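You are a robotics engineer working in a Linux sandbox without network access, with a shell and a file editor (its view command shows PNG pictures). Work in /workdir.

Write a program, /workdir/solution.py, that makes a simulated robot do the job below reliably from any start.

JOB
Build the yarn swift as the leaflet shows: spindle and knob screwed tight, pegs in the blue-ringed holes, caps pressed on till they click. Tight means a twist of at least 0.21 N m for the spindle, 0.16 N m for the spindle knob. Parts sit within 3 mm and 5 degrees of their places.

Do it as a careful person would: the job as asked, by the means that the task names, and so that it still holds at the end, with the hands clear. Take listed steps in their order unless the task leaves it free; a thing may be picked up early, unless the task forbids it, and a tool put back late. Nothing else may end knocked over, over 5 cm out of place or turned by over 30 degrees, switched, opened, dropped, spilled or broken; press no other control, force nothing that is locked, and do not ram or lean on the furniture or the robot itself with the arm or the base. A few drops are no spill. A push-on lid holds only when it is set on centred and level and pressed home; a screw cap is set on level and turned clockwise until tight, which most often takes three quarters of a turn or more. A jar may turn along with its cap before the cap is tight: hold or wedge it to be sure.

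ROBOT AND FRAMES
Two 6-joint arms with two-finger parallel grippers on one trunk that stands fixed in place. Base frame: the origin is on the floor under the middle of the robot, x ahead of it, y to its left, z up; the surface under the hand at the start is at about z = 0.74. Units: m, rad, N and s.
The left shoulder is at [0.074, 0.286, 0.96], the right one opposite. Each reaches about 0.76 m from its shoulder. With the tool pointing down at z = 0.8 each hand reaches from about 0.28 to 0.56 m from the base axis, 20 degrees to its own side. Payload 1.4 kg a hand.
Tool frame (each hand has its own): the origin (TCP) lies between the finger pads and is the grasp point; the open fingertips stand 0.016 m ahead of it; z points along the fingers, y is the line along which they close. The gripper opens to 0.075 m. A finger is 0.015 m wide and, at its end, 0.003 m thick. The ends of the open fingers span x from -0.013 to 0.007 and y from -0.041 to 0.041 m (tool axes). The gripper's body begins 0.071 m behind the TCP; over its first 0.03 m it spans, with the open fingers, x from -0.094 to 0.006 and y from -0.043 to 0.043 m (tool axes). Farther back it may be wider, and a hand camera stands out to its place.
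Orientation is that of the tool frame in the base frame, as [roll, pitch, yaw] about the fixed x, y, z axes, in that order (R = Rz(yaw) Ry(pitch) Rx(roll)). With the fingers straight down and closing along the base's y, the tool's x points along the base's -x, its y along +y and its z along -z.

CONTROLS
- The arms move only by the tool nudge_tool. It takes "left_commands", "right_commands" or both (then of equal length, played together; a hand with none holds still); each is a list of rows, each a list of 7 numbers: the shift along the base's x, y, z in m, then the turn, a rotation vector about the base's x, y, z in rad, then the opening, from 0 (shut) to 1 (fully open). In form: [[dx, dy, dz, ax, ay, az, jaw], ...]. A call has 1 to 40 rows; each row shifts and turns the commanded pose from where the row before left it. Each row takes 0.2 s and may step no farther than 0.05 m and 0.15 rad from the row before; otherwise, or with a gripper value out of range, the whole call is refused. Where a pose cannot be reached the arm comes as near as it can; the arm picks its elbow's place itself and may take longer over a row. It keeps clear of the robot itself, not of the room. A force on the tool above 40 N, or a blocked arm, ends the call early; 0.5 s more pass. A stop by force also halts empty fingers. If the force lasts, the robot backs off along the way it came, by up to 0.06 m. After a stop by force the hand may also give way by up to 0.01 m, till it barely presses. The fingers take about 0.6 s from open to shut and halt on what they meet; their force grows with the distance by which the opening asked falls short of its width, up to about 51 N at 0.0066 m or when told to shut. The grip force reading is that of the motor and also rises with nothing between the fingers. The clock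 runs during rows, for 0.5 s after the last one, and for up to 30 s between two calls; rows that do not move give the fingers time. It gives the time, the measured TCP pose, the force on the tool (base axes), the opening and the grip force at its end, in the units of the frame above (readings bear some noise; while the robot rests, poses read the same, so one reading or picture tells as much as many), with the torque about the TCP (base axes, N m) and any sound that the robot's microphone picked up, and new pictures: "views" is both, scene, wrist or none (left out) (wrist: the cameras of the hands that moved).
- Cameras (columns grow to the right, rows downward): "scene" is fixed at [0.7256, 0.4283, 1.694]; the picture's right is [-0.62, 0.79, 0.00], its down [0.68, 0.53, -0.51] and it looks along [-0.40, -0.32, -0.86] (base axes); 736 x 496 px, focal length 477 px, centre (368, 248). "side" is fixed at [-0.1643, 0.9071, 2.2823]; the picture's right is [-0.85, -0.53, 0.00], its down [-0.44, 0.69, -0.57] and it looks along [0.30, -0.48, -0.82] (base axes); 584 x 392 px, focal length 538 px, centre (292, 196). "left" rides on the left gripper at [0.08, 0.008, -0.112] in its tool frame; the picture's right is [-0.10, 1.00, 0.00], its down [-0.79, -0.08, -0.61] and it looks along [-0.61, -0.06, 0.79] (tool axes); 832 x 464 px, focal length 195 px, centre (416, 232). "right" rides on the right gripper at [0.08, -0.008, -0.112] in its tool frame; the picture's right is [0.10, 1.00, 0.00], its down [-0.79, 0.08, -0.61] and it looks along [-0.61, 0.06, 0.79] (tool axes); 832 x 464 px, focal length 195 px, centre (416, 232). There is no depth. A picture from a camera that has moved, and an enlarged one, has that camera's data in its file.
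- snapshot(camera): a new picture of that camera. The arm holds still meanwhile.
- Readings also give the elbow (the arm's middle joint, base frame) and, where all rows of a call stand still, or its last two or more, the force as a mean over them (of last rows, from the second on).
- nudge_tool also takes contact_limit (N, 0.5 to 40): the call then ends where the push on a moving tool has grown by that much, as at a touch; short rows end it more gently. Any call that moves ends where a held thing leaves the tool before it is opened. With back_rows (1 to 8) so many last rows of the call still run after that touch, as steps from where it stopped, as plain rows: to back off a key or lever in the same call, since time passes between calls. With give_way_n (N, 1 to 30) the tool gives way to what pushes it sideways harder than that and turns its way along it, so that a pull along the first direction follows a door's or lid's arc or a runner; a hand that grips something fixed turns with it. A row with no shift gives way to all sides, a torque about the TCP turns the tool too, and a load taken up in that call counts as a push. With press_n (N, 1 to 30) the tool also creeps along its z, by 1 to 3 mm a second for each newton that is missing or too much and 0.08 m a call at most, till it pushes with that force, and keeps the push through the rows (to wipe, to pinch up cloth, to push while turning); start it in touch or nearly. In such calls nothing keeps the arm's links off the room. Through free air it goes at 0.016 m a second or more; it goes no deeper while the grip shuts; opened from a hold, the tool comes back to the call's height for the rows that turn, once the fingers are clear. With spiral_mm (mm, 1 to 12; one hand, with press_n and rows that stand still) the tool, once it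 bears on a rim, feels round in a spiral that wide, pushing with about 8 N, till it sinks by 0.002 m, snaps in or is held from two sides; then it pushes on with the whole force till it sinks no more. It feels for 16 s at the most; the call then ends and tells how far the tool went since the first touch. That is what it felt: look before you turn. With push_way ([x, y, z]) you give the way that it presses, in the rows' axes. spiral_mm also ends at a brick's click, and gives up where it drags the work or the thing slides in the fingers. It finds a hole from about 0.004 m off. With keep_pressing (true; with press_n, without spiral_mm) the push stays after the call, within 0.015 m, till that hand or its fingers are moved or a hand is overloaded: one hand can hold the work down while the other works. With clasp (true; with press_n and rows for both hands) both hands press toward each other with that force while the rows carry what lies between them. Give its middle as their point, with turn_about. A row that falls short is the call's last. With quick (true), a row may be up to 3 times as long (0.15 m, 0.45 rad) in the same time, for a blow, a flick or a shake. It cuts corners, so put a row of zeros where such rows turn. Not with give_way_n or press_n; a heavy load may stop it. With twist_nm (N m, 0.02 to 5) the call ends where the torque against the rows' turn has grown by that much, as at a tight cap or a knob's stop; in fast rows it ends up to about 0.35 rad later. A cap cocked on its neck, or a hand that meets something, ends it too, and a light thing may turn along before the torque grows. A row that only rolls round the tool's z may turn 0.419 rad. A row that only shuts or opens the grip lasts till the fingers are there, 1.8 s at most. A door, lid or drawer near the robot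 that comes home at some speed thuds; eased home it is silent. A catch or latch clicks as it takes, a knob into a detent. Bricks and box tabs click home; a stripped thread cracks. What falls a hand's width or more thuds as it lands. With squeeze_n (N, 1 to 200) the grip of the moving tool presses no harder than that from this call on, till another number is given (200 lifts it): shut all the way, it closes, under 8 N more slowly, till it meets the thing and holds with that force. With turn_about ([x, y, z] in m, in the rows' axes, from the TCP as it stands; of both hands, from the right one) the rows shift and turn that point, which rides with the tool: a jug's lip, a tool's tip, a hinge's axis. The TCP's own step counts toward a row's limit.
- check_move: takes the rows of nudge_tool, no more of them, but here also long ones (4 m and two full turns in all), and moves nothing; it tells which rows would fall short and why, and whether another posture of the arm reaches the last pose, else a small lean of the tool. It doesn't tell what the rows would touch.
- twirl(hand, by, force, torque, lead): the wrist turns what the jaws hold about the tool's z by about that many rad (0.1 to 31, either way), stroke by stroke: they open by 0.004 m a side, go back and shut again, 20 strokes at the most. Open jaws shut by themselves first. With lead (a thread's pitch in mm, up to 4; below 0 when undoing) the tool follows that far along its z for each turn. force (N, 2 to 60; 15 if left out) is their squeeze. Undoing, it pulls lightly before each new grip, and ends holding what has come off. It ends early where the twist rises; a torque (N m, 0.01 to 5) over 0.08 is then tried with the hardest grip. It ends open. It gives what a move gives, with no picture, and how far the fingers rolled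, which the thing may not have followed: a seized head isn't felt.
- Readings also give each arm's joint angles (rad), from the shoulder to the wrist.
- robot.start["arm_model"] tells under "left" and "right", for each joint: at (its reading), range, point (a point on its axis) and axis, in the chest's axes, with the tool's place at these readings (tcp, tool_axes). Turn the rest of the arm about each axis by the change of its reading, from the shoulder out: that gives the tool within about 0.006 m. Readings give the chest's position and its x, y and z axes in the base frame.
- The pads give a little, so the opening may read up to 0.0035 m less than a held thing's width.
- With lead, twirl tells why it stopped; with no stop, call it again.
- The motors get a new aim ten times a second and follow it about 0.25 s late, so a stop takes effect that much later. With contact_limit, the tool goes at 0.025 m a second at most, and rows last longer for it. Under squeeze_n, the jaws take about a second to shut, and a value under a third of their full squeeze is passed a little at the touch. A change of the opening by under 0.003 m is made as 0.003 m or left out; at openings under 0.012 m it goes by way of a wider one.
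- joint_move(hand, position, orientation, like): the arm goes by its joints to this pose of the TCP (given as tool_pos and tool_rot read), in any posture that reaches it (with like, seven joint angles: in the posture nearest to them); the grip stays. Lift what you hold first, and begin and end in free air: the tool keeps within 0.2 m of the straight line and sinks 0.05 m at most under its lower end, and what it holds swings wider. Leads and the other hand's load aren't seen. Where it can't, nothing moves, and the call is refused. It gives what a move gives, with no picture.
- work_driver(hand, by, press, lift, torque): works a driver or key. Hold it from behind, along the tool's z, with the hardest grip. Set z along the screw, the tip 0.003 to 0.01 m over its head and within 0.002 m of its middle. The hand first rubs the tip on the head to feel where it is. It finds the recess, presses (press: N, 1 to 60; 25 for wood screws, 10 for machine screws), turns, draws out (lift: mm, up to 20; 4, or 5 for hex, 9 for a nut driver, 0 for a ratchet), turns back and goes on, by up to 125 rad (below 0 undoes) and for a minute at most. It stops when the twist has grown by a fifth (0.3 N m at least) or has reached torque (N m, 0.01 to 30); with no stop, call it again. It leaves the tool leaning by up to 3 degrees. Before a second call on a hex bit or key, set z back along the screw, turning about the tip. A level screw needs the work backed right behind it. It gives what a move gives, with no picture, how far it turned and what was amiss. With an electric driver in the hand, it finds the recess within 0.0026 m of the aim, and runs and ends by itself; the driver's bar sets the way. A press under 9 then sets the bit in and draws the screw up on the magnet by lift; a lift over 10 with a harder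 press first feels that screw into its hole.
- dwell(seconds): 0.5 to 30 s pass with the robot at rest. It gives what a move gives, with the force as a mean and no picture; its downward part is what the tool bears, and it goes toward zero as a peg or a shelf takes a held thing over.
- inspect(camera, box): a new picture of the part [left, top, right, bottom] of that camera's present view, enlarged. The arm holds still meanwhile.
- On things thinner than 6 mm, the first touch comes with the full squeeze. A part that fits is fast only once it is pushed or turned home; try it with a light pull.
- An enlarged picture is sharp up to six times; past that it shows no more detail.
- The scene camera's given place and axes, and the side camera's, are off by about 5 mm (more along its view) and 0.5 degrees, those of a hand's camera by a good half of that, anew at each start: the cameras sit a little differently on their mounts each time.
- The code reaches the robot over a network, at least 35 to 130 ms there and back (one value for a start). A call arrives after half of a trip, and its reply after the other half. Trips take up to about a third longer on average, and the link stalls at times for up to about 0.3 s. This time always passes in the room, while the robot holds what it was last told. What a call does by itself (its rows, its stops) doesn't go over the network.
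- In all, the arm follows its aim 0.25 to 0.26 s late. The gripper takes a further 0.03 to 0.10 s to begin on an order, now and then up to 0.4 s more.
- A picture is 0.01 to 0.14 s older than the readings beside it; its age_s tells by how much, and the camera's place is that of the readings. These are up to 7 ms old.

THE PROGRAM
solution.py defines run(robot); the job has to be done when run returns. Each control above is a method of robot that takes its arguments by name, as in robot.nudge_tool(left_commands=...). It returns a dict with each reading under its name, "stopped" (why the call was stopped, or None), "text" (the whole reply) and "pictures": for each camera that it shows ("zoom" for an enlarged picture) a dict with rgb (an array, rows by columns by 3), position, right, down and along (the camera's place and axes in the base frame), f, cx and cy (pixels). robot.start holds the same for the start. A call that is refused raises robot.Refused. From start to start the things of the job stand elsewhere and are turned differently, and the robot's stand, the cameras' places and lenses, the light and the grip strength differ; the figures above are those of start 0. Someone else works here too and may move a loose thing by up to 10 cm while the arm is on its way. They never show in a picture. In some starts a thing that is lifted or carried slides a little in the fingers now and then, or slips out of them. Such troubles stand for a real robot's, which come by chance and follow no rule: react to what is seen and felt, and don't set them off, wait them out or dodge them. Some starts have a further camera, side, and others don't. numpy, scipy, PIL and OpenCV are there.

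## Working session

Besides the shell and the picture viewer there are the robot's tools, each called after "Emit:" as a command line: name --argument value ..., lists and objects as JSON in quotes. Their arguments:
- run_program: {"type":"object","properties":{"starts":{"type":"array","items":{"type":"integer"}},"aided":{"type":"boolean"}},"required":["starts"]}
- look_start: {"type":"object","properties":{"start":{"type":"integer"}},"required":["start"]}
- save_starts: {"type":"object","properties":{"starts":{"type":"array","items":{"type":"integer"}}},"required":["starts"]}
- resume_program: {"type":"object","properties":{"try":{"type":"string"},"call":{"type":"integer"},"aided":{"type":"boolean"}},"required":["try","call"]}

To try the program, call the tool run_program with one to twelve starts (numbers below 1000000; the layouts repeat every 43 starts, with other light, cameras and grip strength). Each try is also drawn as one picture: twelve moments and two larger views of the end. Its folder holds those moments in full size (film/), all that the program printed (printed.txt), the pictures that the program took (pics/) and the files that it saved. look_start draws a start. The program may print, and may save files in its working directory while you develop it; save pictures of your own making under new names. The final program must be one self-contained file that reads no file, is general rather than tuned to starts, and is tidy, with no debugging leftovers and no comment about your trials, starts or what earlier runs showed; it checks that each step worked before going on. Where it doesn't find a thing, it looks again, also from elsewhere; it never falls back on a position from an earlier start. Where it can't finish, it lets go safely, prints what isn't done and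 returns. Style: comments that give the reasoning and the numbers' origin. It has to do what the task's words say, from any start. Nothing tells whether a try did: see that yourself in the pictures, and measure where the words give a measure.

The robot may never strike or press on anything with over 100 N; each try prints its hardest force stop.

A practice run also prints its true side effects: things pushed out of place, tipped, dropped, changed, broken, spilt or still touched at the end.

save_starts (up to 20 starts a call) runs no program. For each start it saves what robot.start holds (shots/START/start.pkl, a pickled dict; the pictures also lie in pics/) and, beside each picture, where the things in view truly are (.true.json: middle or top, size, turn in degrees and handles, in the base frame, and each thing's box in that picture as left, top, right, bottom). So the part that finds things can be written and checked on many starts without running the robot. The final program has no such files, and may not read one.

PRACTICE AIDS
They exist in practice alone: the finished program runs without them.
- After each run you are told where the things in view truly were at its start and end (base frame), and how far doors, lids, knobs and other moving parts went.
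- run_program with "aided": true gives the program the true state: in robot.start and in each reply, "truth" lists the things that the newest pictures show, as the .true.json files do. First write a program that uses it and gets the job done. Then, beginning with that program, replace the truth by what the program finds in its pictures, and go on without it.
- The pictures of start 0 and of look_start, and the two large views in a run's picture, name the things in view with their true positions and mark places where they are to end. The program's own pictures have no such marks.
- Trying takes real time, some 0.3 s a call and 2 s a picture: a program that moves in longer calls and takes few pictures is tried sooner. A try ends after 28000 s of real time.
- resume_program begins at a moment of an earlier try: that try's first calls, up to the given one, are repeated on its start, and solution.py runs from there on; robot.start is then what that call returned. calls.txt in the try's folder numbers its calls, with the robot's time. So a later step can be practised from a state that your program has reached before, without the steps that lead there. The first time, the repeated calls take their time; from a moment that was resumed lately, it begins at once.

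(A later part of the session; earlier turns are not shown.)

```bash
cd /workdir; cat src/c_vision.py src/d_kinematics.py
```

```text
# ---------------------------------------------------------------- pictures and model fitting

class Body:
    """A rigid thing and its pose in its parent's frame (the base frame if there is none).

    cov tells how sure that pose is, and play how far it may have changed by the next look.
    A part that is built in has the goal that it fills.
    """

    def __init__(self, name, shape=None, T=None, parent=None, cov=None):
        self.name, self.shape, self.parent = name, shape, parent
        self.local = np.eye(4) if T is None else T
        self.cov = self.play = cov
        self.goal = None

    @property
    def T(self):
        return self.local if self.parent is None else self.parent.T @ self.local

    @property
    def p(self):
        return self.T[:3, 3]

    @property
    def axis(self):
        return self.T[:3, 2]

    @property
    def middle(self):
        return apply(self.T, self.shape.middle)

    def put(self, T, cov=None):
        self.local = T if self.parent is None else inv(self.parent.T) @ T
        self.cov = self.cov if cov is None else cov

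    def attach(self, parent):
        T, self.parent = self.T, parent
        self.put(T)

    def rides_on(self, other):
        return self is other or (self.parent is not None and self.parent.rides_on(other))


class Picture:
    """A picture, the body of its camera (x right, y down, z along the view) and the robot's bodies in its way."""

    def __init__(self, data, camera, robot):
        self.rgb = np.array(data["rgb"], np.float32)
        # In bright light pale wood's red is cut off at 255; it is put back as 1.17 times its green.
        red, green, blue = np.moveaxis(self.rgb, -1, 0)
        np.maximum(red, 1.17 * green, out=red, where=(red > 248) & (blue < 0.83 * green))
        self.camera, self.robot = camera, robot
        self.f, self.centre = data["f"], np.array([data["cx"], data["cy"]])
        self.size = np.array(self.rgb.shape[1::-1])

    def keep(self):
        """Part the picture from its camera, so that it stays good when the hand moves on."""
        old = self.camera
        self.camera = Body("still", T=old.T, cov=old.cov)
        self.robot = [Body(body.name, body.shape, body.local, body.parent and self.camera) for body in self.robot]
        return self

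    def project(self, points):
        seen = apply(inv(self.camera.T), points)
        return self.centre + self.f * seen[..., :2] / np.maximum(seen[..., 2:], 1e-4)

    def rays(self, pixels):
        ahead = (np.asarray(pixels, float) - self.centre) / self.f
        return unit(np.concatenate([ahead, np.ones_like(ahead[..., :1])], -1)) @ self.camera.T[:3, :3].T

    def on_plane(self, pixels, z):
        rays, eye = self.rays(pixels), self.camera.p
        return eye + rays * (z - eye[2]) / np.minimum(rays[..., 2:], -1e-3)

    def holds(self, pixels, margin=2):
        return np.all((pixels > margin) & (pixels < self.size - margin), -1)

    def sample(self, pixels):
        grid = (pixels - 0.5).astype(np.float32)
        return cv2.remap(self.rgb, grid[..., 0], grid[..., 1], cv2.INTER_LINEAR, borderMode=cv2.BORDER_REPLICATE)


def tones_of(rgb):
    """Colours as in COLOURS. The 10 added levels keep dark grain from counting."""
    r, g, b = np.moveaxis(np.log(rgb + 10), -1, 0)
    return np.stack([(r + g + b) / 3, r - g, g - b], -1)


def camera_pose(data):
    axes = np.array([data["right"], data["down"], data["along"]]).T
    return pose(data["position"], Rotation.from_matrix(axes).as_matrix())


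def trace(bodies, eye, rays):
    """What each ray meets first: distance, body and solid (by index), colour (each -1 for none), face normal."""
    distance, normal = np.full(len(rays), np.inf), np.zeros((len(rays), 3))
    owner, piece, colour = np.full((3, len(rays)), -1)
    for index, body in enumerate(bodies):
        T = body.T
        start, ways = apply(inv(T), eye), rays @ T[:3, :3]
        for number, solid in enumerate(body.shape.solids):
            to = solid.middle - start
            near = np.flatnonzero((to @ to - np.maximum(ways @ to, 0) ** 2 < solid.radius ** 2)
                                  | (to @ to < solid.radius ** 2))
            if len(near):
                t, face = solid.hit(start, ways[near])
                first = t < distance[near]
                near = near[first]
                distance[near], owner[near], piece[near], colour[near] = t[first], index, number, solid.colour
                normal[near] = solid.planes[face[first], :3] @ T[:3, :3].T
    return distance, owner, piece, colour, normal


def edge_points(shape, eye, spacing):
    """Points along the edges that face an eye: place, direction, and (solid, -1, -1) or a circle's (-1, colours)."""
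    points, ways, kinds = [], [], []
    for number, solid in enumerate(shape.solids):
        facing = solid.height(eye) > 0
        a, b = facing[solid.face_a], facing[solid.face_b]
        shown = np.flatnonzero((a != b) | (a & solid.sharp))
        if not len(shown):
            continue
        spans = solid.ends[shown] - solid.starts[shown]
        lengths = np.linalg.norm(spans, axis=1)
        ends = np.cumsum(lengths)
        at = np.arange(spacing / 2, ends[-1], spacing)
        edge = np.searchsorted(ends, at)
        points.append(solid.ends[shown][edge] - spans[edge] * ((ends[edge] - at) / lengths[edge])[:, None])
        ways.append(unit(spans[edge]))
        kinds.append(np.tile([number, -1, -1], (len(at), 1)))
    for x, z, radius, side, inner, outer in shape.circles:
        # A circle is left out if it faces away, or is too small or too foreshortened to show.
        if radius * MM * side * unit(eye - np.array([x, 0, z]) * MM)[2] > 0.5 * spacing:
            turn = np.linspace(0, 2 * np.pi, max(8, int(2 * np.pi * radius * MM / spacing)), endpoint=False)
            out = np.c_[np.cos(turn), np.sin(turn), 0 * turn]
            points.append((np.array([x, 0, z]) + radius * out) * MM)
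            ways.append(np.cross(Z * side, out))
            kinds.append(np.tile([-1, COLOUR[inner], COLOUR[outer]], (len(turn), 1)))
    return np.vstack(points), np.vstack(ways), np.vstack(kinds)


class Edges:
    """The edges of one body that a picture should show, and where along their normals they are found."""

    def __init__(self, picture, body, bodies):
        self.picture, self.body = picture, body
        T, eye = body.T, picture.camera.p
        size = body.shape.radius
        spacing = max(3 * norm(body.middle - eye) / picture.f, size / 25 if size < 0.1 else size / 50)
        local, ways, kinds = edge_points(body.shape, apply(inv(T), eye), spacing)
        points = apply(T, local)
        pixels = picture.project(points)
        along = picture.project(points + 0.1 * MM * ways @ T[:3, :3].T) - pixels
        keep = picture.holds(pixels, 5) & ((points - eye) @ picture.camera.axis > 0.02)
        local, points, pixels, kinds = local[keep], points[keep], pixels[keep], kinds[keep]
        normals = unit(along[keep])[:, ::-1] * [-1, 1]
        distance = np.linalg.norm(points - eye, axis=1)
        scale = picture.f / ((points - eye) @ picture.camera.axis)

        # A ray on either side of an edge tells what lies there, and whether something hides the edge.
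        aside = normals * np.maximum(1.0, 0.5 * MM * scale)[:, None]
        both = trace(bodies + picture.robot, eye, picture.rays(np.vstack([pixels - aside, pixels + aside])))
        depth, owner, piece, colour, face = (np.stack(np.split(value, 2), 1) for value in both)
        own, circle = owner == bodies.index(body), kinds[:, 0] < 0
        itself = own & ((piece == kinds[:, :1]) | circle[:, None])
        beyond = depth - distance[:, None]
        hidden = (~itself & (beyond < -2 * MM)).any(1) | (circle & (beyond < -5 * MM).any(1))
        seamless = ((colour[:, 0] == colour[:, 1]) & (np.abs(beyond) < 5 * MM).all(1)
                    & (np.sum(face[:, 0] * face[:, 1], 1) > 0.8))
        keep = ~hidden & np.where(circle, own.all(1), itself.any(1) & ~seamless)
        colour = np.where(circle[:, None], kinds[:, 1:], colour)
        # Small parts are often seen against the room or an arm, whose colours are unknown.
        keep &= (colour >= 0).all(1) | body.shape.is_round
        self.local, self.normals, self.colours, self.scale = local[keep], normals[keep], colour[keep], scale[keep]
        self.unsure = (self.colours[:, 0] == self.colours[:, 1]) | (self.colours < 0).any(1)
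        self.found, self.weight = pixels[keep], np.zeros(keep.sum())

    def search(self, reach):
        """Take the best step between the two expected colours within reach (m) of each edge point."""
        if not len(self.local):
            return
        picture = self.picture
        pixels = picture.project(apply(self.body.T, self.local))
        limit = np.clip(reach * self.scale, 2.5, 60)
        stride = np.maximum(0.7, limit / 16)[:, None]
        offsets = np.arange(-22, 23) * stride
        line = pixels[:, None] + offsets[..., None] * self.normals[:, None]
        beside = self.normals[:, None, ::-1] * [-1, 1] * np.maximum(1.0, 0.3 * MM * self.scale)[:, None, None]
        tones = tones_of(np.mean([picture.sample(line + k * beside) for k in (-1, 0, 1)], 0))
        before = (tones[:, 1:-7] + tones[:, 2:-6]) / 2
        after = (tones[:, 6:-2] + tones[:, 7:-1]) / 2
        offsets = offsets[:, 4:-4]

        # Shade changes brightness much and hue little, so hue counts threefold.
        weights = np.array([1, 3, 3])
        step = (after - before) * weights
        slope = np.sum((tones[:, 5:-3] - tones[:, 3:-5]) * weights * unit(step), -1)
        expected, known = PALETTE[self.colours][:, None], (self.colours >= 0)[:, None]
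        leeway = 0.06 + 0.3 * np.abs(expected[..., 1:])
        misfit = np.sum(known[..., None] * ((np.stack([before, after], 2)[..., 1:] - expected[..., 1:]) / leeway) ** 2, (2, 3))
        misfit += known.all(2) * ((step[..., 0] - expected[..., 1, 0] + expected[..., 0, 0]) / 0.5) ** 2
        strength = np.linalg.norm(step, axis=-1)
        score = strength ** 2 / (strength ** 2 + 0.15 ** 2) / (1 + misfit / 6) ** 2
        peak = (slope >= np.roll(slope, 1, 1)) & (slope >= np.roll(slope, -1, 1)) & (slope > 0.04)
        score *= peak & (np.abs(offsets) <= limit[:, None]) & picture.holds(line[:, 4:-4], 3)
        best = np.argmax(score * np.sqrt(np.minimum(slope, 0.6).clip(0)) * np.exp(-0.7 * (offsets / limit[:, None]) ** 2), 1)
        best = best.clip(1, offsets.shape[1] - 2)
        rows = np.arange(len(best))
        low, top, high = (slope[rows, best + k] for k in (-1, 0, 1))
        between = np.clip(0.5 * (low - high) / np.minimum(low - 2 * top + high, -1e-6), -0.5, 0.5)
        self.found = pixels + self.normals * (offsets[rows, best] + between * stride[:, 0])[:, None]
        self.weight = score[rows, best] * np.where(self.unsure, 0.5, 1.0)

    def misses(self):
        """How far each edge lies from where it was found (m, across the view), and how that grows as it moves."""
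        picture = self.picture
        points = apply(self.body.T, self.local)
        camera = picture.camera.T
        seen = apply(inv(camera), points)
        pixels = picture.centre + picture.f * seen[:, :2] / seen[:, 2:]
        slant = -np.sum(self.normals * seen[:, :2], 1) / seen[:, 2]
        rate = np.c_[self.normals, slant] @ camera[:3, :3].T
        return points, np.sum((pixels - self.found) * self.normals, 1) / self.scale, rate

    def matched(self):
        """For each edge that is sure to show, whether it was found where the model has it.

        A peg over pale wood has few of these, and so has a small part in the fingers or on the swift, seen
        against the room. Their other edges count too where they are found.
        """
        found = (np.abs(self.misses()[1]) < 0.5 * MM + 0.8 / self.scale) & (self.weight > 0.1)
        lenient = self.body.shape is PEG or (self.body.shape.is_round and self.body.parent is not None)
        return found[~self.unsure | (found & lenient)]


def spin_of(body):
    """The part of a step that turns a body about its own axis, as a matrix."""
    way = np.r_[0, 0, 0, body.local[:3, 2]]
    return np.outer(way, way)


def fit(pictures, fitted, free, bodies, reaches):
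    """Move the free bodies (parts, hands, cameras) till the fitted ones' edges lie on the pictures' edges.

    Each free body is held to its former pose by its covariance, which is then replaced by the new one.
    The search narrows through the given reaches (mm). Returns each fitted body's matched share and count.
    """
    former = [body.T if body.parent is None else body.local for body in free]
    # The knob's ten corners show its spin, which may be any; other round parts show none, so theirs is held fast.
    priors = [np.linalg.inv(body.cov + 0.1 * spin_of(body) * (body.shape is KNOB)) for body in free]
    for reach in reaches:
        seen = [Edges(picture, body, bodies) for picture in pictures for body in fitted]
        seen = [edges for edges in seen if len(edges.local)]
        for edges in seen:
            edges.search(reach * MM)
        for width in (0.6, 0.35, 0.25):
            H, g = np.zeros((6 * len(free),) * 2), np.zeros(6 * len(free))
            for edges in seen:
                points, miss, rate = edges.misses()
                # An edge is good to 0.3 px and 0.15 mm; beyond some 30 points of a body, errors are shared.
                noise = np.hypot(0.3 / edges.scale, 0.15 * MM)
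                scatter = np.maximum(noise, 0.25 * reach * MM)
                weight = edges.weight / (1 + (miss / np.maximum(2 * noise, width * reach * MM)) ** 2) ** 2
                weight /= scatter ** 2 * max(1, len(miss) / 30)
                J = np.zeros((len(miss), 6 * len(free)))
                for i, body in enumerate(free):
                    sign = int(edges.body.rides_on(body)) - int(edges.picture.camera.rides_on(body))
                    if sign:
                        axes = np.eye(3) if body.parent is None else body.parent.T[:3, :3]
                        J[:, 6 * i:6 * i + 6] = sign * np.c_[rate @ axes, np.cross(points - body.p, rate) @ axes]
                H += J.T @ (J * weight[:, None])
                g += J.T @ (weight * miss)
            for i, body in enumerate(free):
                block = slice(6 * i, 6 * i + 6)
                H[block, block] += priors[i]
                g[block] += priors[i] @ step_between(former[i], body.local)
                if body.shape is not None and body.shape.is_round and body.shape is not KNOB:
                    H[block, block] += 1e4 * spin_of(body)
            cov = np.linalg.inv(H)
            for body, step in zip(free, (-cov @ g).reshape(-1, 6)):
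                body.local = stepped(body.local, step)
    for i, body in enumerate(free):
        body.cov = cov[6 * i:6 * i + 6, 6 * i:6 * i + 6]
    matches = {body: np.concatenate([edges.matched() for edges in seen if edges.body is body] + [[]]) for body in fitted}
    return {body: (match.mean() if len(match) else 0.0, len(match)) for body, match in matches.items()}


# ---------------------------------------------------------------- kinematics
# Lengths (m) and ranges are those of robot.start["arm_model"]. The joints, from the shoulder out:
# swing about z, three bends in the arm's plane, a sideways tilt, and the roll.

SHOULDER = np.array([0.02, 0, 0])
LINKS = np.array([0.264, 0.2523, 0.074])
ELBOW_KINK = 0.2403
WRIST_TO_TCP = np.array([0.0443, 0, 0.1667])
LOWEST = np.array([-2.58, -1.535, 0.035, -1.535, -1.535, -2.059])
HIGHEST = np.array([2.58, 2.059, 3.054, 1.535, 1.535, 2.059])
DOWN = np.diag([-1.0, 1.0, -1.0])


def skeleton(q):
    """Shoulder, elbow, wrist bend and wrist, in the frame of the arm's foot."""
    leans = np.array([q[1], q[1] + q[2] - ELBOW_KINK, q[1] + q[2] + q[3]])
    links = LINKS[:, None] * np.c_[np.sin(leans), np.zeros(3), np.cos(leans)]
    return np.cumsum(np.vstack([SHOULDER, links]), 0) @ rot(Z * q[0]).T


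def forward(q):
    R = rot(Z * q[0]) @ rot(Y * (q[1] + q[2] + q[3])) @ rot(X * q[4]) @ rot(Z * q[5])
    return pose(skeleton(q)[-1] + R @ WRIST_TO_TCP, R)


def inverse(T):
    """The elbow-up joint angles for a TCP pose, or for an array of poses; one too far away gives a straight arm."""
    x, y, z = np.moveaxis(T[..., :3, 3] - T[..., :3, :3] @ WRIST_TO_TCP, -1, 0)
    heading = np.arctan2(y, x)
    cos, sin = np.cos(heading)[..., None], np.sin(heading)[..., None]
    ahead, aside = cos * T[..., 0, :3] + sin * T[..., 1, :3], cos * T[..., 1, :3] - sin * T[..., 0, :3]
    pitch = np.arctan2(ahead[..., 2], T[..., 2, 2]) % (2 * np.pi)
    out, up = np.hypot(x, y) - SHOULDER[0] - LINKS[2] * np.sin(pitch), z - LINKS[2] * np.cos(pitch)
    bend = np.arccos(np.clip((out ** 2 + up ** 2 - LINKS[0] ** 2 - LINKS[1] ** 2) / (2 * LINKS[0] * LINKS[1]), -1, 1))
    lean = np.arctan2(out, up) - np.arctan2(LINKS[1] * np.sin(bend), LINKS[0] + LINKS[1] * np.cos(bend))
    elbow = bend + ELBOW_KINK
    return np.stack([heading, lean, elbow, pitch - lean - elbow, -np.arcsin(np.clip(aside[..., 2], -1, 1)),
                     np.arctan2(aside[..., 0], aside[..., 1])], -1)


def slack(q):
    """How far the joints are from their limits (rad), and the wrist (0.1 m) from where the arm is too straight to lift well."""
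    stretch = LINKS[:2].sum() * (np.cos(0.3 / 2) - np.cos((q[..., 2] - ELBOW_KINK) / 2))
    return np.minimum(np.minimum(q - LOWEST, HIGHEST - q).min(-1), stretch / 0.1)
```

```bash
cd /workdir; cat src/f_search.py src/h_survey.py
```

```text
# ---------------------------------------------------------------- finding things anywhere in a picture

TABLE_TOP = 0.74
# The tilts (degrees) at which each part comes to rest on a flat top, or leans on the edge of a plate.
TILTS = {SPINDLE: (0, 105), KNOB: (0, 52, 90, 180), BUSH: (0, 20), CAP: (0, 25, 90, 180), PEG: (90,),
         **dict.fromkeys((PALE_FOOT, DARK_FOOT, PALE_ARM, DARK_ARM), (0, 30, -30, 90, -90, 180))}


class Evidence:
    """For each pixel, at half size: how much better a colour would suit it than what is known to lie there.

    Once the table is known, the room beyond it doesn't count.
    """

    def __init__(self, picture, things):
        self.picture = picture
        width, height = picture.size // 2
        tones = tones_of(cv2.resize(picture.rgb[:height * 2, :width * 2], (width, height), interpolation=cv2.INTER_AREA))
        tones = tones.reshape(-1, 3)
        self.rays = picture.rays(np.stack(np.meshgrid(np.arange(width), np.arange(height)), -1).reshape(-1, 2) * 2 + 1)
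        self.depth, owner, _, known, _ = trace(things + picture.robot, picture.camera.p, self.rays)

        # Exposure and colour cast differ from picture to picture; the mat and the grey plates tell them.
        leeway = np.c_[np.full(len(PALETTE), 0.22), 0.04 + 0.22 * np.abs(PALETTE[:, 1:])].astype(np.float32)
        presumed = np.where(owner < 0, COLOUR["mat"] if not things else -1, known)
        offset = tones - PALETTE[presumed]
        plain = np.isin(presumed, [COLOUR["mat"], COLOUR["grey"]]) & (np.abs(offset / leeway[presumed])[:, 1:] < 1.7).all(1)
        palette = PALETTE + (np.median(offset[plain], 0) if plain.sum() > 50 else np.median(offset[:, 0]) * X)
        burnt_out = tones_of(np.full(3, 255))
        palette[palette[:, 0] > burnt_out[0]] = burnt_out
        self.cost = np.stack([np.log1p(np.square((tones - colour) / room) @ np.full(3, 1 / 3, np.float32))
                              for colour, room in zip(palette.astype(np.float32), leeway)], 1)
        self.unknown = self.cost.min(1) + 1
        self.standing = np.minimum(self.unknown, np.where(owner < 0, np.inf, self.cost[np.arange(len(known)), known]))
        self.depth[(owner >= len(things)) | ((known < 0) & bool(things))] = 0

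    def add(self, body):
        depth, _, _, known, _ = trace([body], self.picture.camera.p, self.rays)
        nearer = np.flatnonzero(depth < self.depth)
        self.depth[nearer] = depth[nearer] * (known[nearer] >= 0)
        self.standing[nearer] = np.minimum(self.unknown[nearer], self.cost[nearer, known[nearer]])

    def at(self, points, colours):
        """The gain at these points, from -0.5 to 1, and whether they would be seen."""
        picture = self.picture
        seen = apply(inv(picture.camera.T).astype(np.float32), points.astype(np.float32))
        width, height = picture.size // 2
        scale = np.float32(picture.f / 2) / np.maximum(seen[..., 2], 1e-3)
        column, row = ((seen[..., i] * scale + np.float32(picture.centre[i] / 2)).astype(np.int32) for i in (0, 1))
        inside = (column > 0) & (column < width) & (row > 0) & (row < height)
        index = (row * width + column) * inside
        inside &= np.sqrt(np.square(seen) @ np.ones(3, np.float32)) < self.depth[index] + 0.004
        return np.clip(self.standing[index] - self.cost[index, colours], -0.5, 1) * inside, inside


def support(views, points, colours):
    """How well the views bear out these colours at each row of points: each view adds 1 at best."""
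    return np.sum([view.at(points, colours)[0].mean(-1) for view in views], 0)


def yaws(first, last, step):
    return np.array([rot(Z * a * DEG) for a in np.arange(first, last + 0.1, step)])


def likely_poses(bench, views, shape, turns, floors, count):
    """Distinct poses in which the shape, turned in one of these ways and on one of these floors, suits the views."""
    (points, colours), random = shape.filling, bench.random
    points = points - shape.bulk
    step = np.clip(np.sort(shape.high - shape.low)[1] / 3, 0.006, 0.05)
    # The table's rim is left out: its glare can look like any pale part.
    mat = np.meshgrid(*(np.arange(-half, half, step) for half in TABLE.high[:2] - 0.025), 0)
    grid = apply(bench.things[0].T, np.stack(mat, -1).reshape(-1, 3))[:, :2]
    heights = -((shape.corners - shape.bulk) @ turns.transpose(0, 2, 1))[..., 2].min(1)

    # Only places near the shape's main colour are worth trying in every turn.
    places = np.vstack([np.c_[grid, np.full(len(grid), floor)] for floor in floors])
    around = random.normal(0, step, (12, 3)) * [1, 1, 0] + Z * heights.mean()
    promise = np.sum([view.at(places[:, None] + around, np.bincount(colours).argmax())[0].clip(0).sum(1) for view in views], 0)
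    places = places[np.argsort(-promise)[:max(300, 200000 // (len(turns) * 60))]]
    middles = np.vstack([places + Z * height for height in heights])
    scores = np.concatenate([support(views, places[:, None] + Z * height + points[:60] @ turn.T, colours[:60])
                             for turn, height in zip(turns, heights)])

    # Each of the best is bettered by drawing poses round it, ever closer, and taking the mean of the best.
    poses = []
    for _ in range(4 * count):
        if len(poses) == count or scores.max() <= 0:
            break
        middle, turn = middles[scores.argmax()], turns[scores.argmax() // len(places)]
        first = middle
        for size in (1, 0.8, 0.5, 0.3, 0.15):
            tries = middle + random.normal(0, size * (shape.high - shape.low) / 6, (60, 3)) @ turn.T * [1, 1, 0]
            spins = Rotation.from_rotvec(random.normal(0, size * 0.05, (60, 1)) * Z).as_matrix() @ turn
            top = np.argsort(-support(views, tries[:, None] + points @ spins.transpose(0, 2, 1), colours))[:6]
            middle, turn = tries[top].mean(0), Rotation.from_matrix(spins[top]).mean().as_matrix()
        for place in (first, middle):
            scores[np.all(np.abs((middles - place) @ turn) < (shape.high - shape.low) / 3 + step, 1)] = 0
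        if all(norm(apply(T, shape.bulk) - middle) > 0.015 for T in poses):
            poses.append(pose(middle - turn @ shape.bulk, turn))
    return poses


def other_poses(shape, T):
    """Other poses in which a thing may rest where it was seen: tilted if round, rolled or slid along if a bar, else turned."""
    if shape.is_round:
        turns = [turn @ rot(Y * tilt * DEG) for tilt in TILTS[shape] for turn in yaws(0, 330 if tilt % 180 else 0, 30)]
    elif shape in TILTS:
        turns = [T[:3, :3] @ rot(X * roll * DEG) for roll in TILTS[shape]]
    else:
        turns = yaws(-15, 15, 5) @ T[:3, :3]
    slides = np.arange(-0.105, 0.11, 0.015) if shape in TILTS and not shape.is_round else []
    return [pose(apply(T, shape.bulk) - turn @ shape.bulk, turn) for turn in turns] + [T @ pose(X * slide) for slide in slides]


def gaps_under(points, things):
    """How high each point is over the table, a plate or a bar of the swift."""
    eye = points.mean(0) + 10 * Z
    floors = [thing for thing in things if thing.shape in (TABLE, RACK, REST)
              or (thing.goal and not thing.shape.is_round and thing.middle[2] < points[:, 2].min())]
    return np.minimum(trace(floors, eye, unit(points - eye))[0] - np.linalg.norm(points - eye, axis=1), points[:, 2] - TABLE_TOP)


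def resting(body, things):
    """The body's pose at rest, and how sure that is: flat if it is then borne all round, else let down at its tilt."""
    tilt = angle(body.axis, Z)
    if not 40 * DEG < tilt < 140 * DEG:
        T = turned(body.T, swing(body.axis, Z * np.sign(body.axis[2])), body.middle)
        points = apply(T, body.shape.points)
        # An upright peg stands in a hole, on its shoulder.
        points = points[np.abs(points[:, 2] - points[:, 2].min() - TENON * (body.shape is PEG)) < 0.1 * MM]
        gaps = gaps_under(points, things)
        borne = (points - body.middle)[gaps < gaps.min() + 1 * MM]
        around = np.sort(np.arctan2(borne[:, 1], borne[:, 0]))
        if np.diff(around, append=around[0] + 2 * np.pi).max() < 178 * DEG:
            return shifted(T, -Z * gaps.min()), spread(5, 0.7, 0.3, 3)
    more = min(np.array(TILTS[body.shape]) * DEG - tilt, key=abs)
    T = turned(body.T, rot(unit(np.cross(Z, body.axis)) * more * (body.shape.is_round and abs(more) < 10 * DEG)), body.middle)
    return shifted(T, -Z * gaps_under(apply(T, body.shape.points), things).min()), spread(5, 0.7, 2, 3)


def overlap(a, b):
    """The share of one body's bulk that lies inside another."""
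    points = apply(inv(b.T) @ a.T, a.shape.filling[0])
    return np.mean(np.any([solid.height(points).max(1) < 0 for solid in b.shape.solids], 0))


def proof(shape, share):
    """What a matched share is worth. Half of a peg's edges fit along any pale bar."""
    return share ** 2 if shape is PEG else share


def settle(pictures, shape, T, cov, things):
    """The pose near T in which the shape's edges suit the pictures best: their matched share, and a body there."""
    def fitted(start, pictures, reaches, cov=cov):
        trial = Body("trial", shape, start, cov=cov)
        share, count = fit(pictures, [trial], [trial], things + [trial], reaches)[trial]
        # Few edges prove little, a part seldom lies on its side or its back, and it never sinks into the table.
        seldom = angle(trial.axis, Z) > (135 if shape in (SPINDLE, KNOB, PEG) else 60) * DEG
        sunk = max(0, TABLE_TOP - apply(trial.T, shape.corners)[:, 2].min() - 0.03 * shape.radius)
        matched[trial] = share * count
        return proof(shape, share) * count / (count + 10) * (0.75 if seldom else 1) / (1 + (sunk / 0.01) ** 2), trial

    def sharpness(picture):
        distance = max(0.05, (T[:3, 3] - picture.camera.p) @ picture.camera.axis)
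        return picture.holds(picture.project(T[:3, 3])) * picture.f / distance

    def share(trial):
        return trial[0]

    reaches, matched = (8, 4, 2, 1) if shape.is_round else (40, 20, 10, 5, 2), {}
    best = fitted(T, pictures, reaches)
    guess = Body("guess", shape, T)
    if best[0] < (0.75 if shape in TILTS else 0.6):
        nearest = sorted(pictures, key=sharpness)[-3:]
        starts = other_poses(shape, T if shape.is_round else best[1].T)
        trials = sorted((fitted(start, nearest, (8, 4)) for start in starts), key=share)
        other = max((fitted(trial.T, pictures, reaches[-4:]) for _, trial in trials[-4:]), key=share)
        # A pose doesn't win by hiding the edges that don't suit it.
        best = other if other[0] > best[0] + 0.04 and matched[other[1]] > 0.8 * matched[best[1]] else best
    if shape in TILTS:
        # A small part's tilt shows badly, so one that seems tilted is also tried as it was first guessed.
        rests = [resting(body, things) for body in (best[1], guess)[:1 + (shape.is_round and angle(best[1].axis, guess.axis) > 5 * DEG)]]
        trial = max((fitted(T, pictures, reaches[-4:] if shape.is_round else reaches[-3:], cov) for T, cov in rests), key=share)
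        best = trial if trial[0] > best[0] - 0.12 and trial[1].p[2] > best[1].p[2] - 0.02 else best
    return best


def find(bench, views, bodies, spare):
    """Seek bodies of one colour at the likeliest places, with so many to spare, and give them those that suit them best together."""
    options = {}
    for shape in dict.fromkeys(body.shape for body in bodies):
        if shape.is_round:
            turns = yaws(0, 170, 10) @ rot(Y * 90 * DEG) if shape is PEG else yaws(0, 0, 1)
            tops = {round(bar.p[2] + bar.shape.solids[0].corners[:, 2].max(), 2) for bar in bench.things if bar.goal and not bar.shape.is_round}
            floors, cov = [TABLE_TOP, TABLE_TOP + RACK_PLATE, *tops], spread(6, 6, 15, 15)
        elif shape in TILTS:
            turns, floors, cov = yaws(0, 175, 5), [TABLE_TOP, TABLE_TOP + REST.high[2]], spread(25, 8, 8, 4)
        else:
            turns, floors, cov = yaws(-30, 30, 5), [TABLE_TOP], spread(25, 0.3, 0.1, 4)
        options[shape] = [(0.1, None)]
        # A peg that has slipped may have dropped into a hole.
        holes = [thing.T @ pose(hole) for thing in bench.things if shape is PEG
                 for hole in {RACK: RACK_HOLES, PALE_ARM: BLUE_HOLES, DARK_ARM: BLUE_HOLES}.get(thing.shape, ())]
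        for T in likely_poses(bench, views, shape, turns, floors, len(bodies) + spare) + holes:
            share, trial = settle([view.picture for view in views], shape, T, cov, bench.things)
            points, colours = shape.filling
            gain, seen = np.sum([np.mean(view.at(apply(trial.T, points), colours), 1) for view in views], 0)
            if max(overlap(trial, body) for body in bench.things) < 0.3 or shape not in TILTS:
                options[shape].append((share * np.sqrt(max(0, gain) / (seen + 0.3)), trial))

    @functools.cache
    def apart(a, b):
        return None in (a, b) or max(overlap(a, b), overlap(b, a)) < 0.15

    choices = [choice for choice in itertools.product(*(options[body.shape] for body in bodies))
               if all(apart(a, b) for (_, a), (_, b) in itertools.combinations(choice, 2))]
    for body, (_, trial) in zip(bodies, max(choices, key=lambda choice: sum(score for score, _ in choice))):
        if trial:
            body.put(trial.T, trial.cov + spread(2, 0.5, 0.2, 0.5))
            body.play = trial.play
            bench.things.append(body)
            for view in views:
                view.add(body)


# ---------------------------------------------------------------- the survey

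# Readings of the left arm (the right one mirrors them): folded out of the way with its camera on the middle
# of the table, and four views that cover its half of the table from 0.2 m above the pegs and turn every joint.
PARKED = np.array([0.95, -0.3, 1.85, 1.35, 0.85, 1.5])
VIEWS = np.array([[0.0, -0.25, 1.85, 1.2, 0, 0], [0.15, 0.3, 1.45, 1.2, 0.3, 1.5],
                  [-0.2, 0.25, 1.55, 1.25, -0.3, -1.5], [-0.8, 0.0, 1.75, 0.9, 0, 0.6]])


class Kit:
    """The parts of the swift, and the other things on the table."""

    def __init__(self):
        self.pale_foot, self.dark_foot = Body("pale foot", PALE_FOOT), Body("dark foot", DARK_FOOT)
        self.pale_arm, self.dark_arm = Body("pale arm", PALE_ARM), Body("dark arm", DARK_ARM)
        self.spindle, self.bush, self.knob = Body("spindle", SPINDLE), Body("bush", BUSH), Body("knob", KNOB)
        self.pegs, self.caps = [Body("peg", PEG) for _ in range(4)], [Body("cap", CAP) for _ in range(4)]
        self.rack, self.rest, self.leaflet = Body("rack", FULL_RACK), Body("rest", REST), Body("leaflet", LEAFLET)


def park(bench, arm):
    if norm(arm.q - PARKED * arm.mirror) > 0.05:
        bench.travel(arm, PARKED * arm.mirror)


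def find_table(picture):
    """The table lies where its mat takes in the most green, counted in squares of a centimetre."""
    grid = np.stack(np.meshgrid(np.arange(0, 1.4, 0.01), np.arange(-1.2, 1.2, 0.01), TABLE_TOP), -1)[:, :, 0]
    green = Evidence(picture, []).at(grid, COLOUR["mat"])[0].clip(-0.15)
    taken_in = cv2.boxFilter(green, -1, tuple(np.round(TABLE.solids[0].corners.max(0)[:2] * 200).astype(int)),
                             borderType=cv2.BORDER_CONSTANT)
    table = Body("table", TABLE, pose(grid.reshape(-1, 3)[taken_in.argmax()]), cov=spread(20, 0.3, 0.02, 0.5))
    if fit([picture], [table], [table, picture.camera], [table], (30, 15, 8, 4, 2))[table][0] < 0.3:
        raise Trouble("the table's edges weren't found")
    return table


def tour(bench, arm, views, reaches):
    """Take a picture at each view and learn the arm's errors from it. Returns them, placed by all that was learnt."""
    stills = []
    for view in views:
        bench.travel(arm, view * arm.mirror)
        picture = bench.picture(arm.side)
        fit([picture], bench.things, [arm.camera], bench.things, reaches[2 * bool(stills):])
        arm.learn()
        stills.append((arm.q, picture.keep()))
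    for q, picture in stills:
        picture.camera.put(arm.true_tcp(q) @ stepped(arm.mount, arm.error[MOUNT]), spread(4, 4, 0.6, 0.6))
    park(bench, arm)
    return [picture for _, picture in stills]


def other_views(bench, arm):
    return tour(bench, arm, VIEWS[1:] + bench.random.uniform(-0.15, 0.15, (3, 6)) * [2, 0.5, 0.5, 1, 1, 2], (12, 8, 5, 3, 2))


def find_groups(bench, pictures, groups, attempt):
    """Find what is missing of these groups, then fit all things and cameras together and drop the poor matches.

    Each further attempt, of four, tries more places and asks for less.
    """
    views = [Evidence(picture, bench.things) for picture in pictures]
    for group in groups:
        find(bench, views, [body for body in group if body not in bench.things], 3 + 2 * attempt)
    found = [body for group in groups for body in group if body in bench.things]
    for picture in pictures:
        picture.camera.cov = spread(4, 4, 0.6, 0.6)
    matches = fit(pictures, bench.things, found + [picture.camera for picture in pictures], bench.things, (8, 5, 3, 2))
    print(' '.join(f'{b.name} {matches[b][0]:.2f}' for b in found))  #dbg
    for body in found:
        share, count = matches[body]
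        if proof(body.shape, share) < (0.62, 0.56, 0.48, 0.35)[attempt] or count < 15:
            bench.things.remove(body)
    return [body for group in groups for body in group if body not in bench.things]


def survey(bench, kit):
    """The table, as the scene camera sees it, is the frame in which all else is measured."""
    for arm in bench.arms:
        park(bench, arm)
    pictures = [bench.picture("scene")]
    bench.things, kit.rack.shape = [find_table(pictures[0])], FULL_RACK
    for arm in bench.arms:
        pictures += tour(bench, arm, VIEWS, (80, 50, 30, 15, 8, 4, 2))

    def find_all(groups, needless=()):
        # The second round has better placed cameras; the later ones have new views as well.
        for number in range(4):
            if number > 1:
                pictures.extend(picture for arm in bench.arms for picture in other_views(bench, arm))
            missing = [body for body in find_groups(bench, pictures, groups, number) if not number or body not in needless]
            if not missing:
                return
        raise Trouble(f"the {missing[0].name} wasn't found")

    find_all([[kit.leaflet], [kit.rack], [kit.pale_foot, kit.pale_arm], [kit.dark_foot, kit.dark_arm], [kit.rest]], [kit.rest])
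    kit.rack.shape = RACK
    for peg, hole in zip(kit.pegs, RACK_HOLES):
        peg.put(kit.rack.T @ pose(hole), spread(2, 1, 2, 2))
    bench.things += kit.pegs
    find_all([kit.caps, [kit.bush], [kit.spindle, kit.knob]])
```

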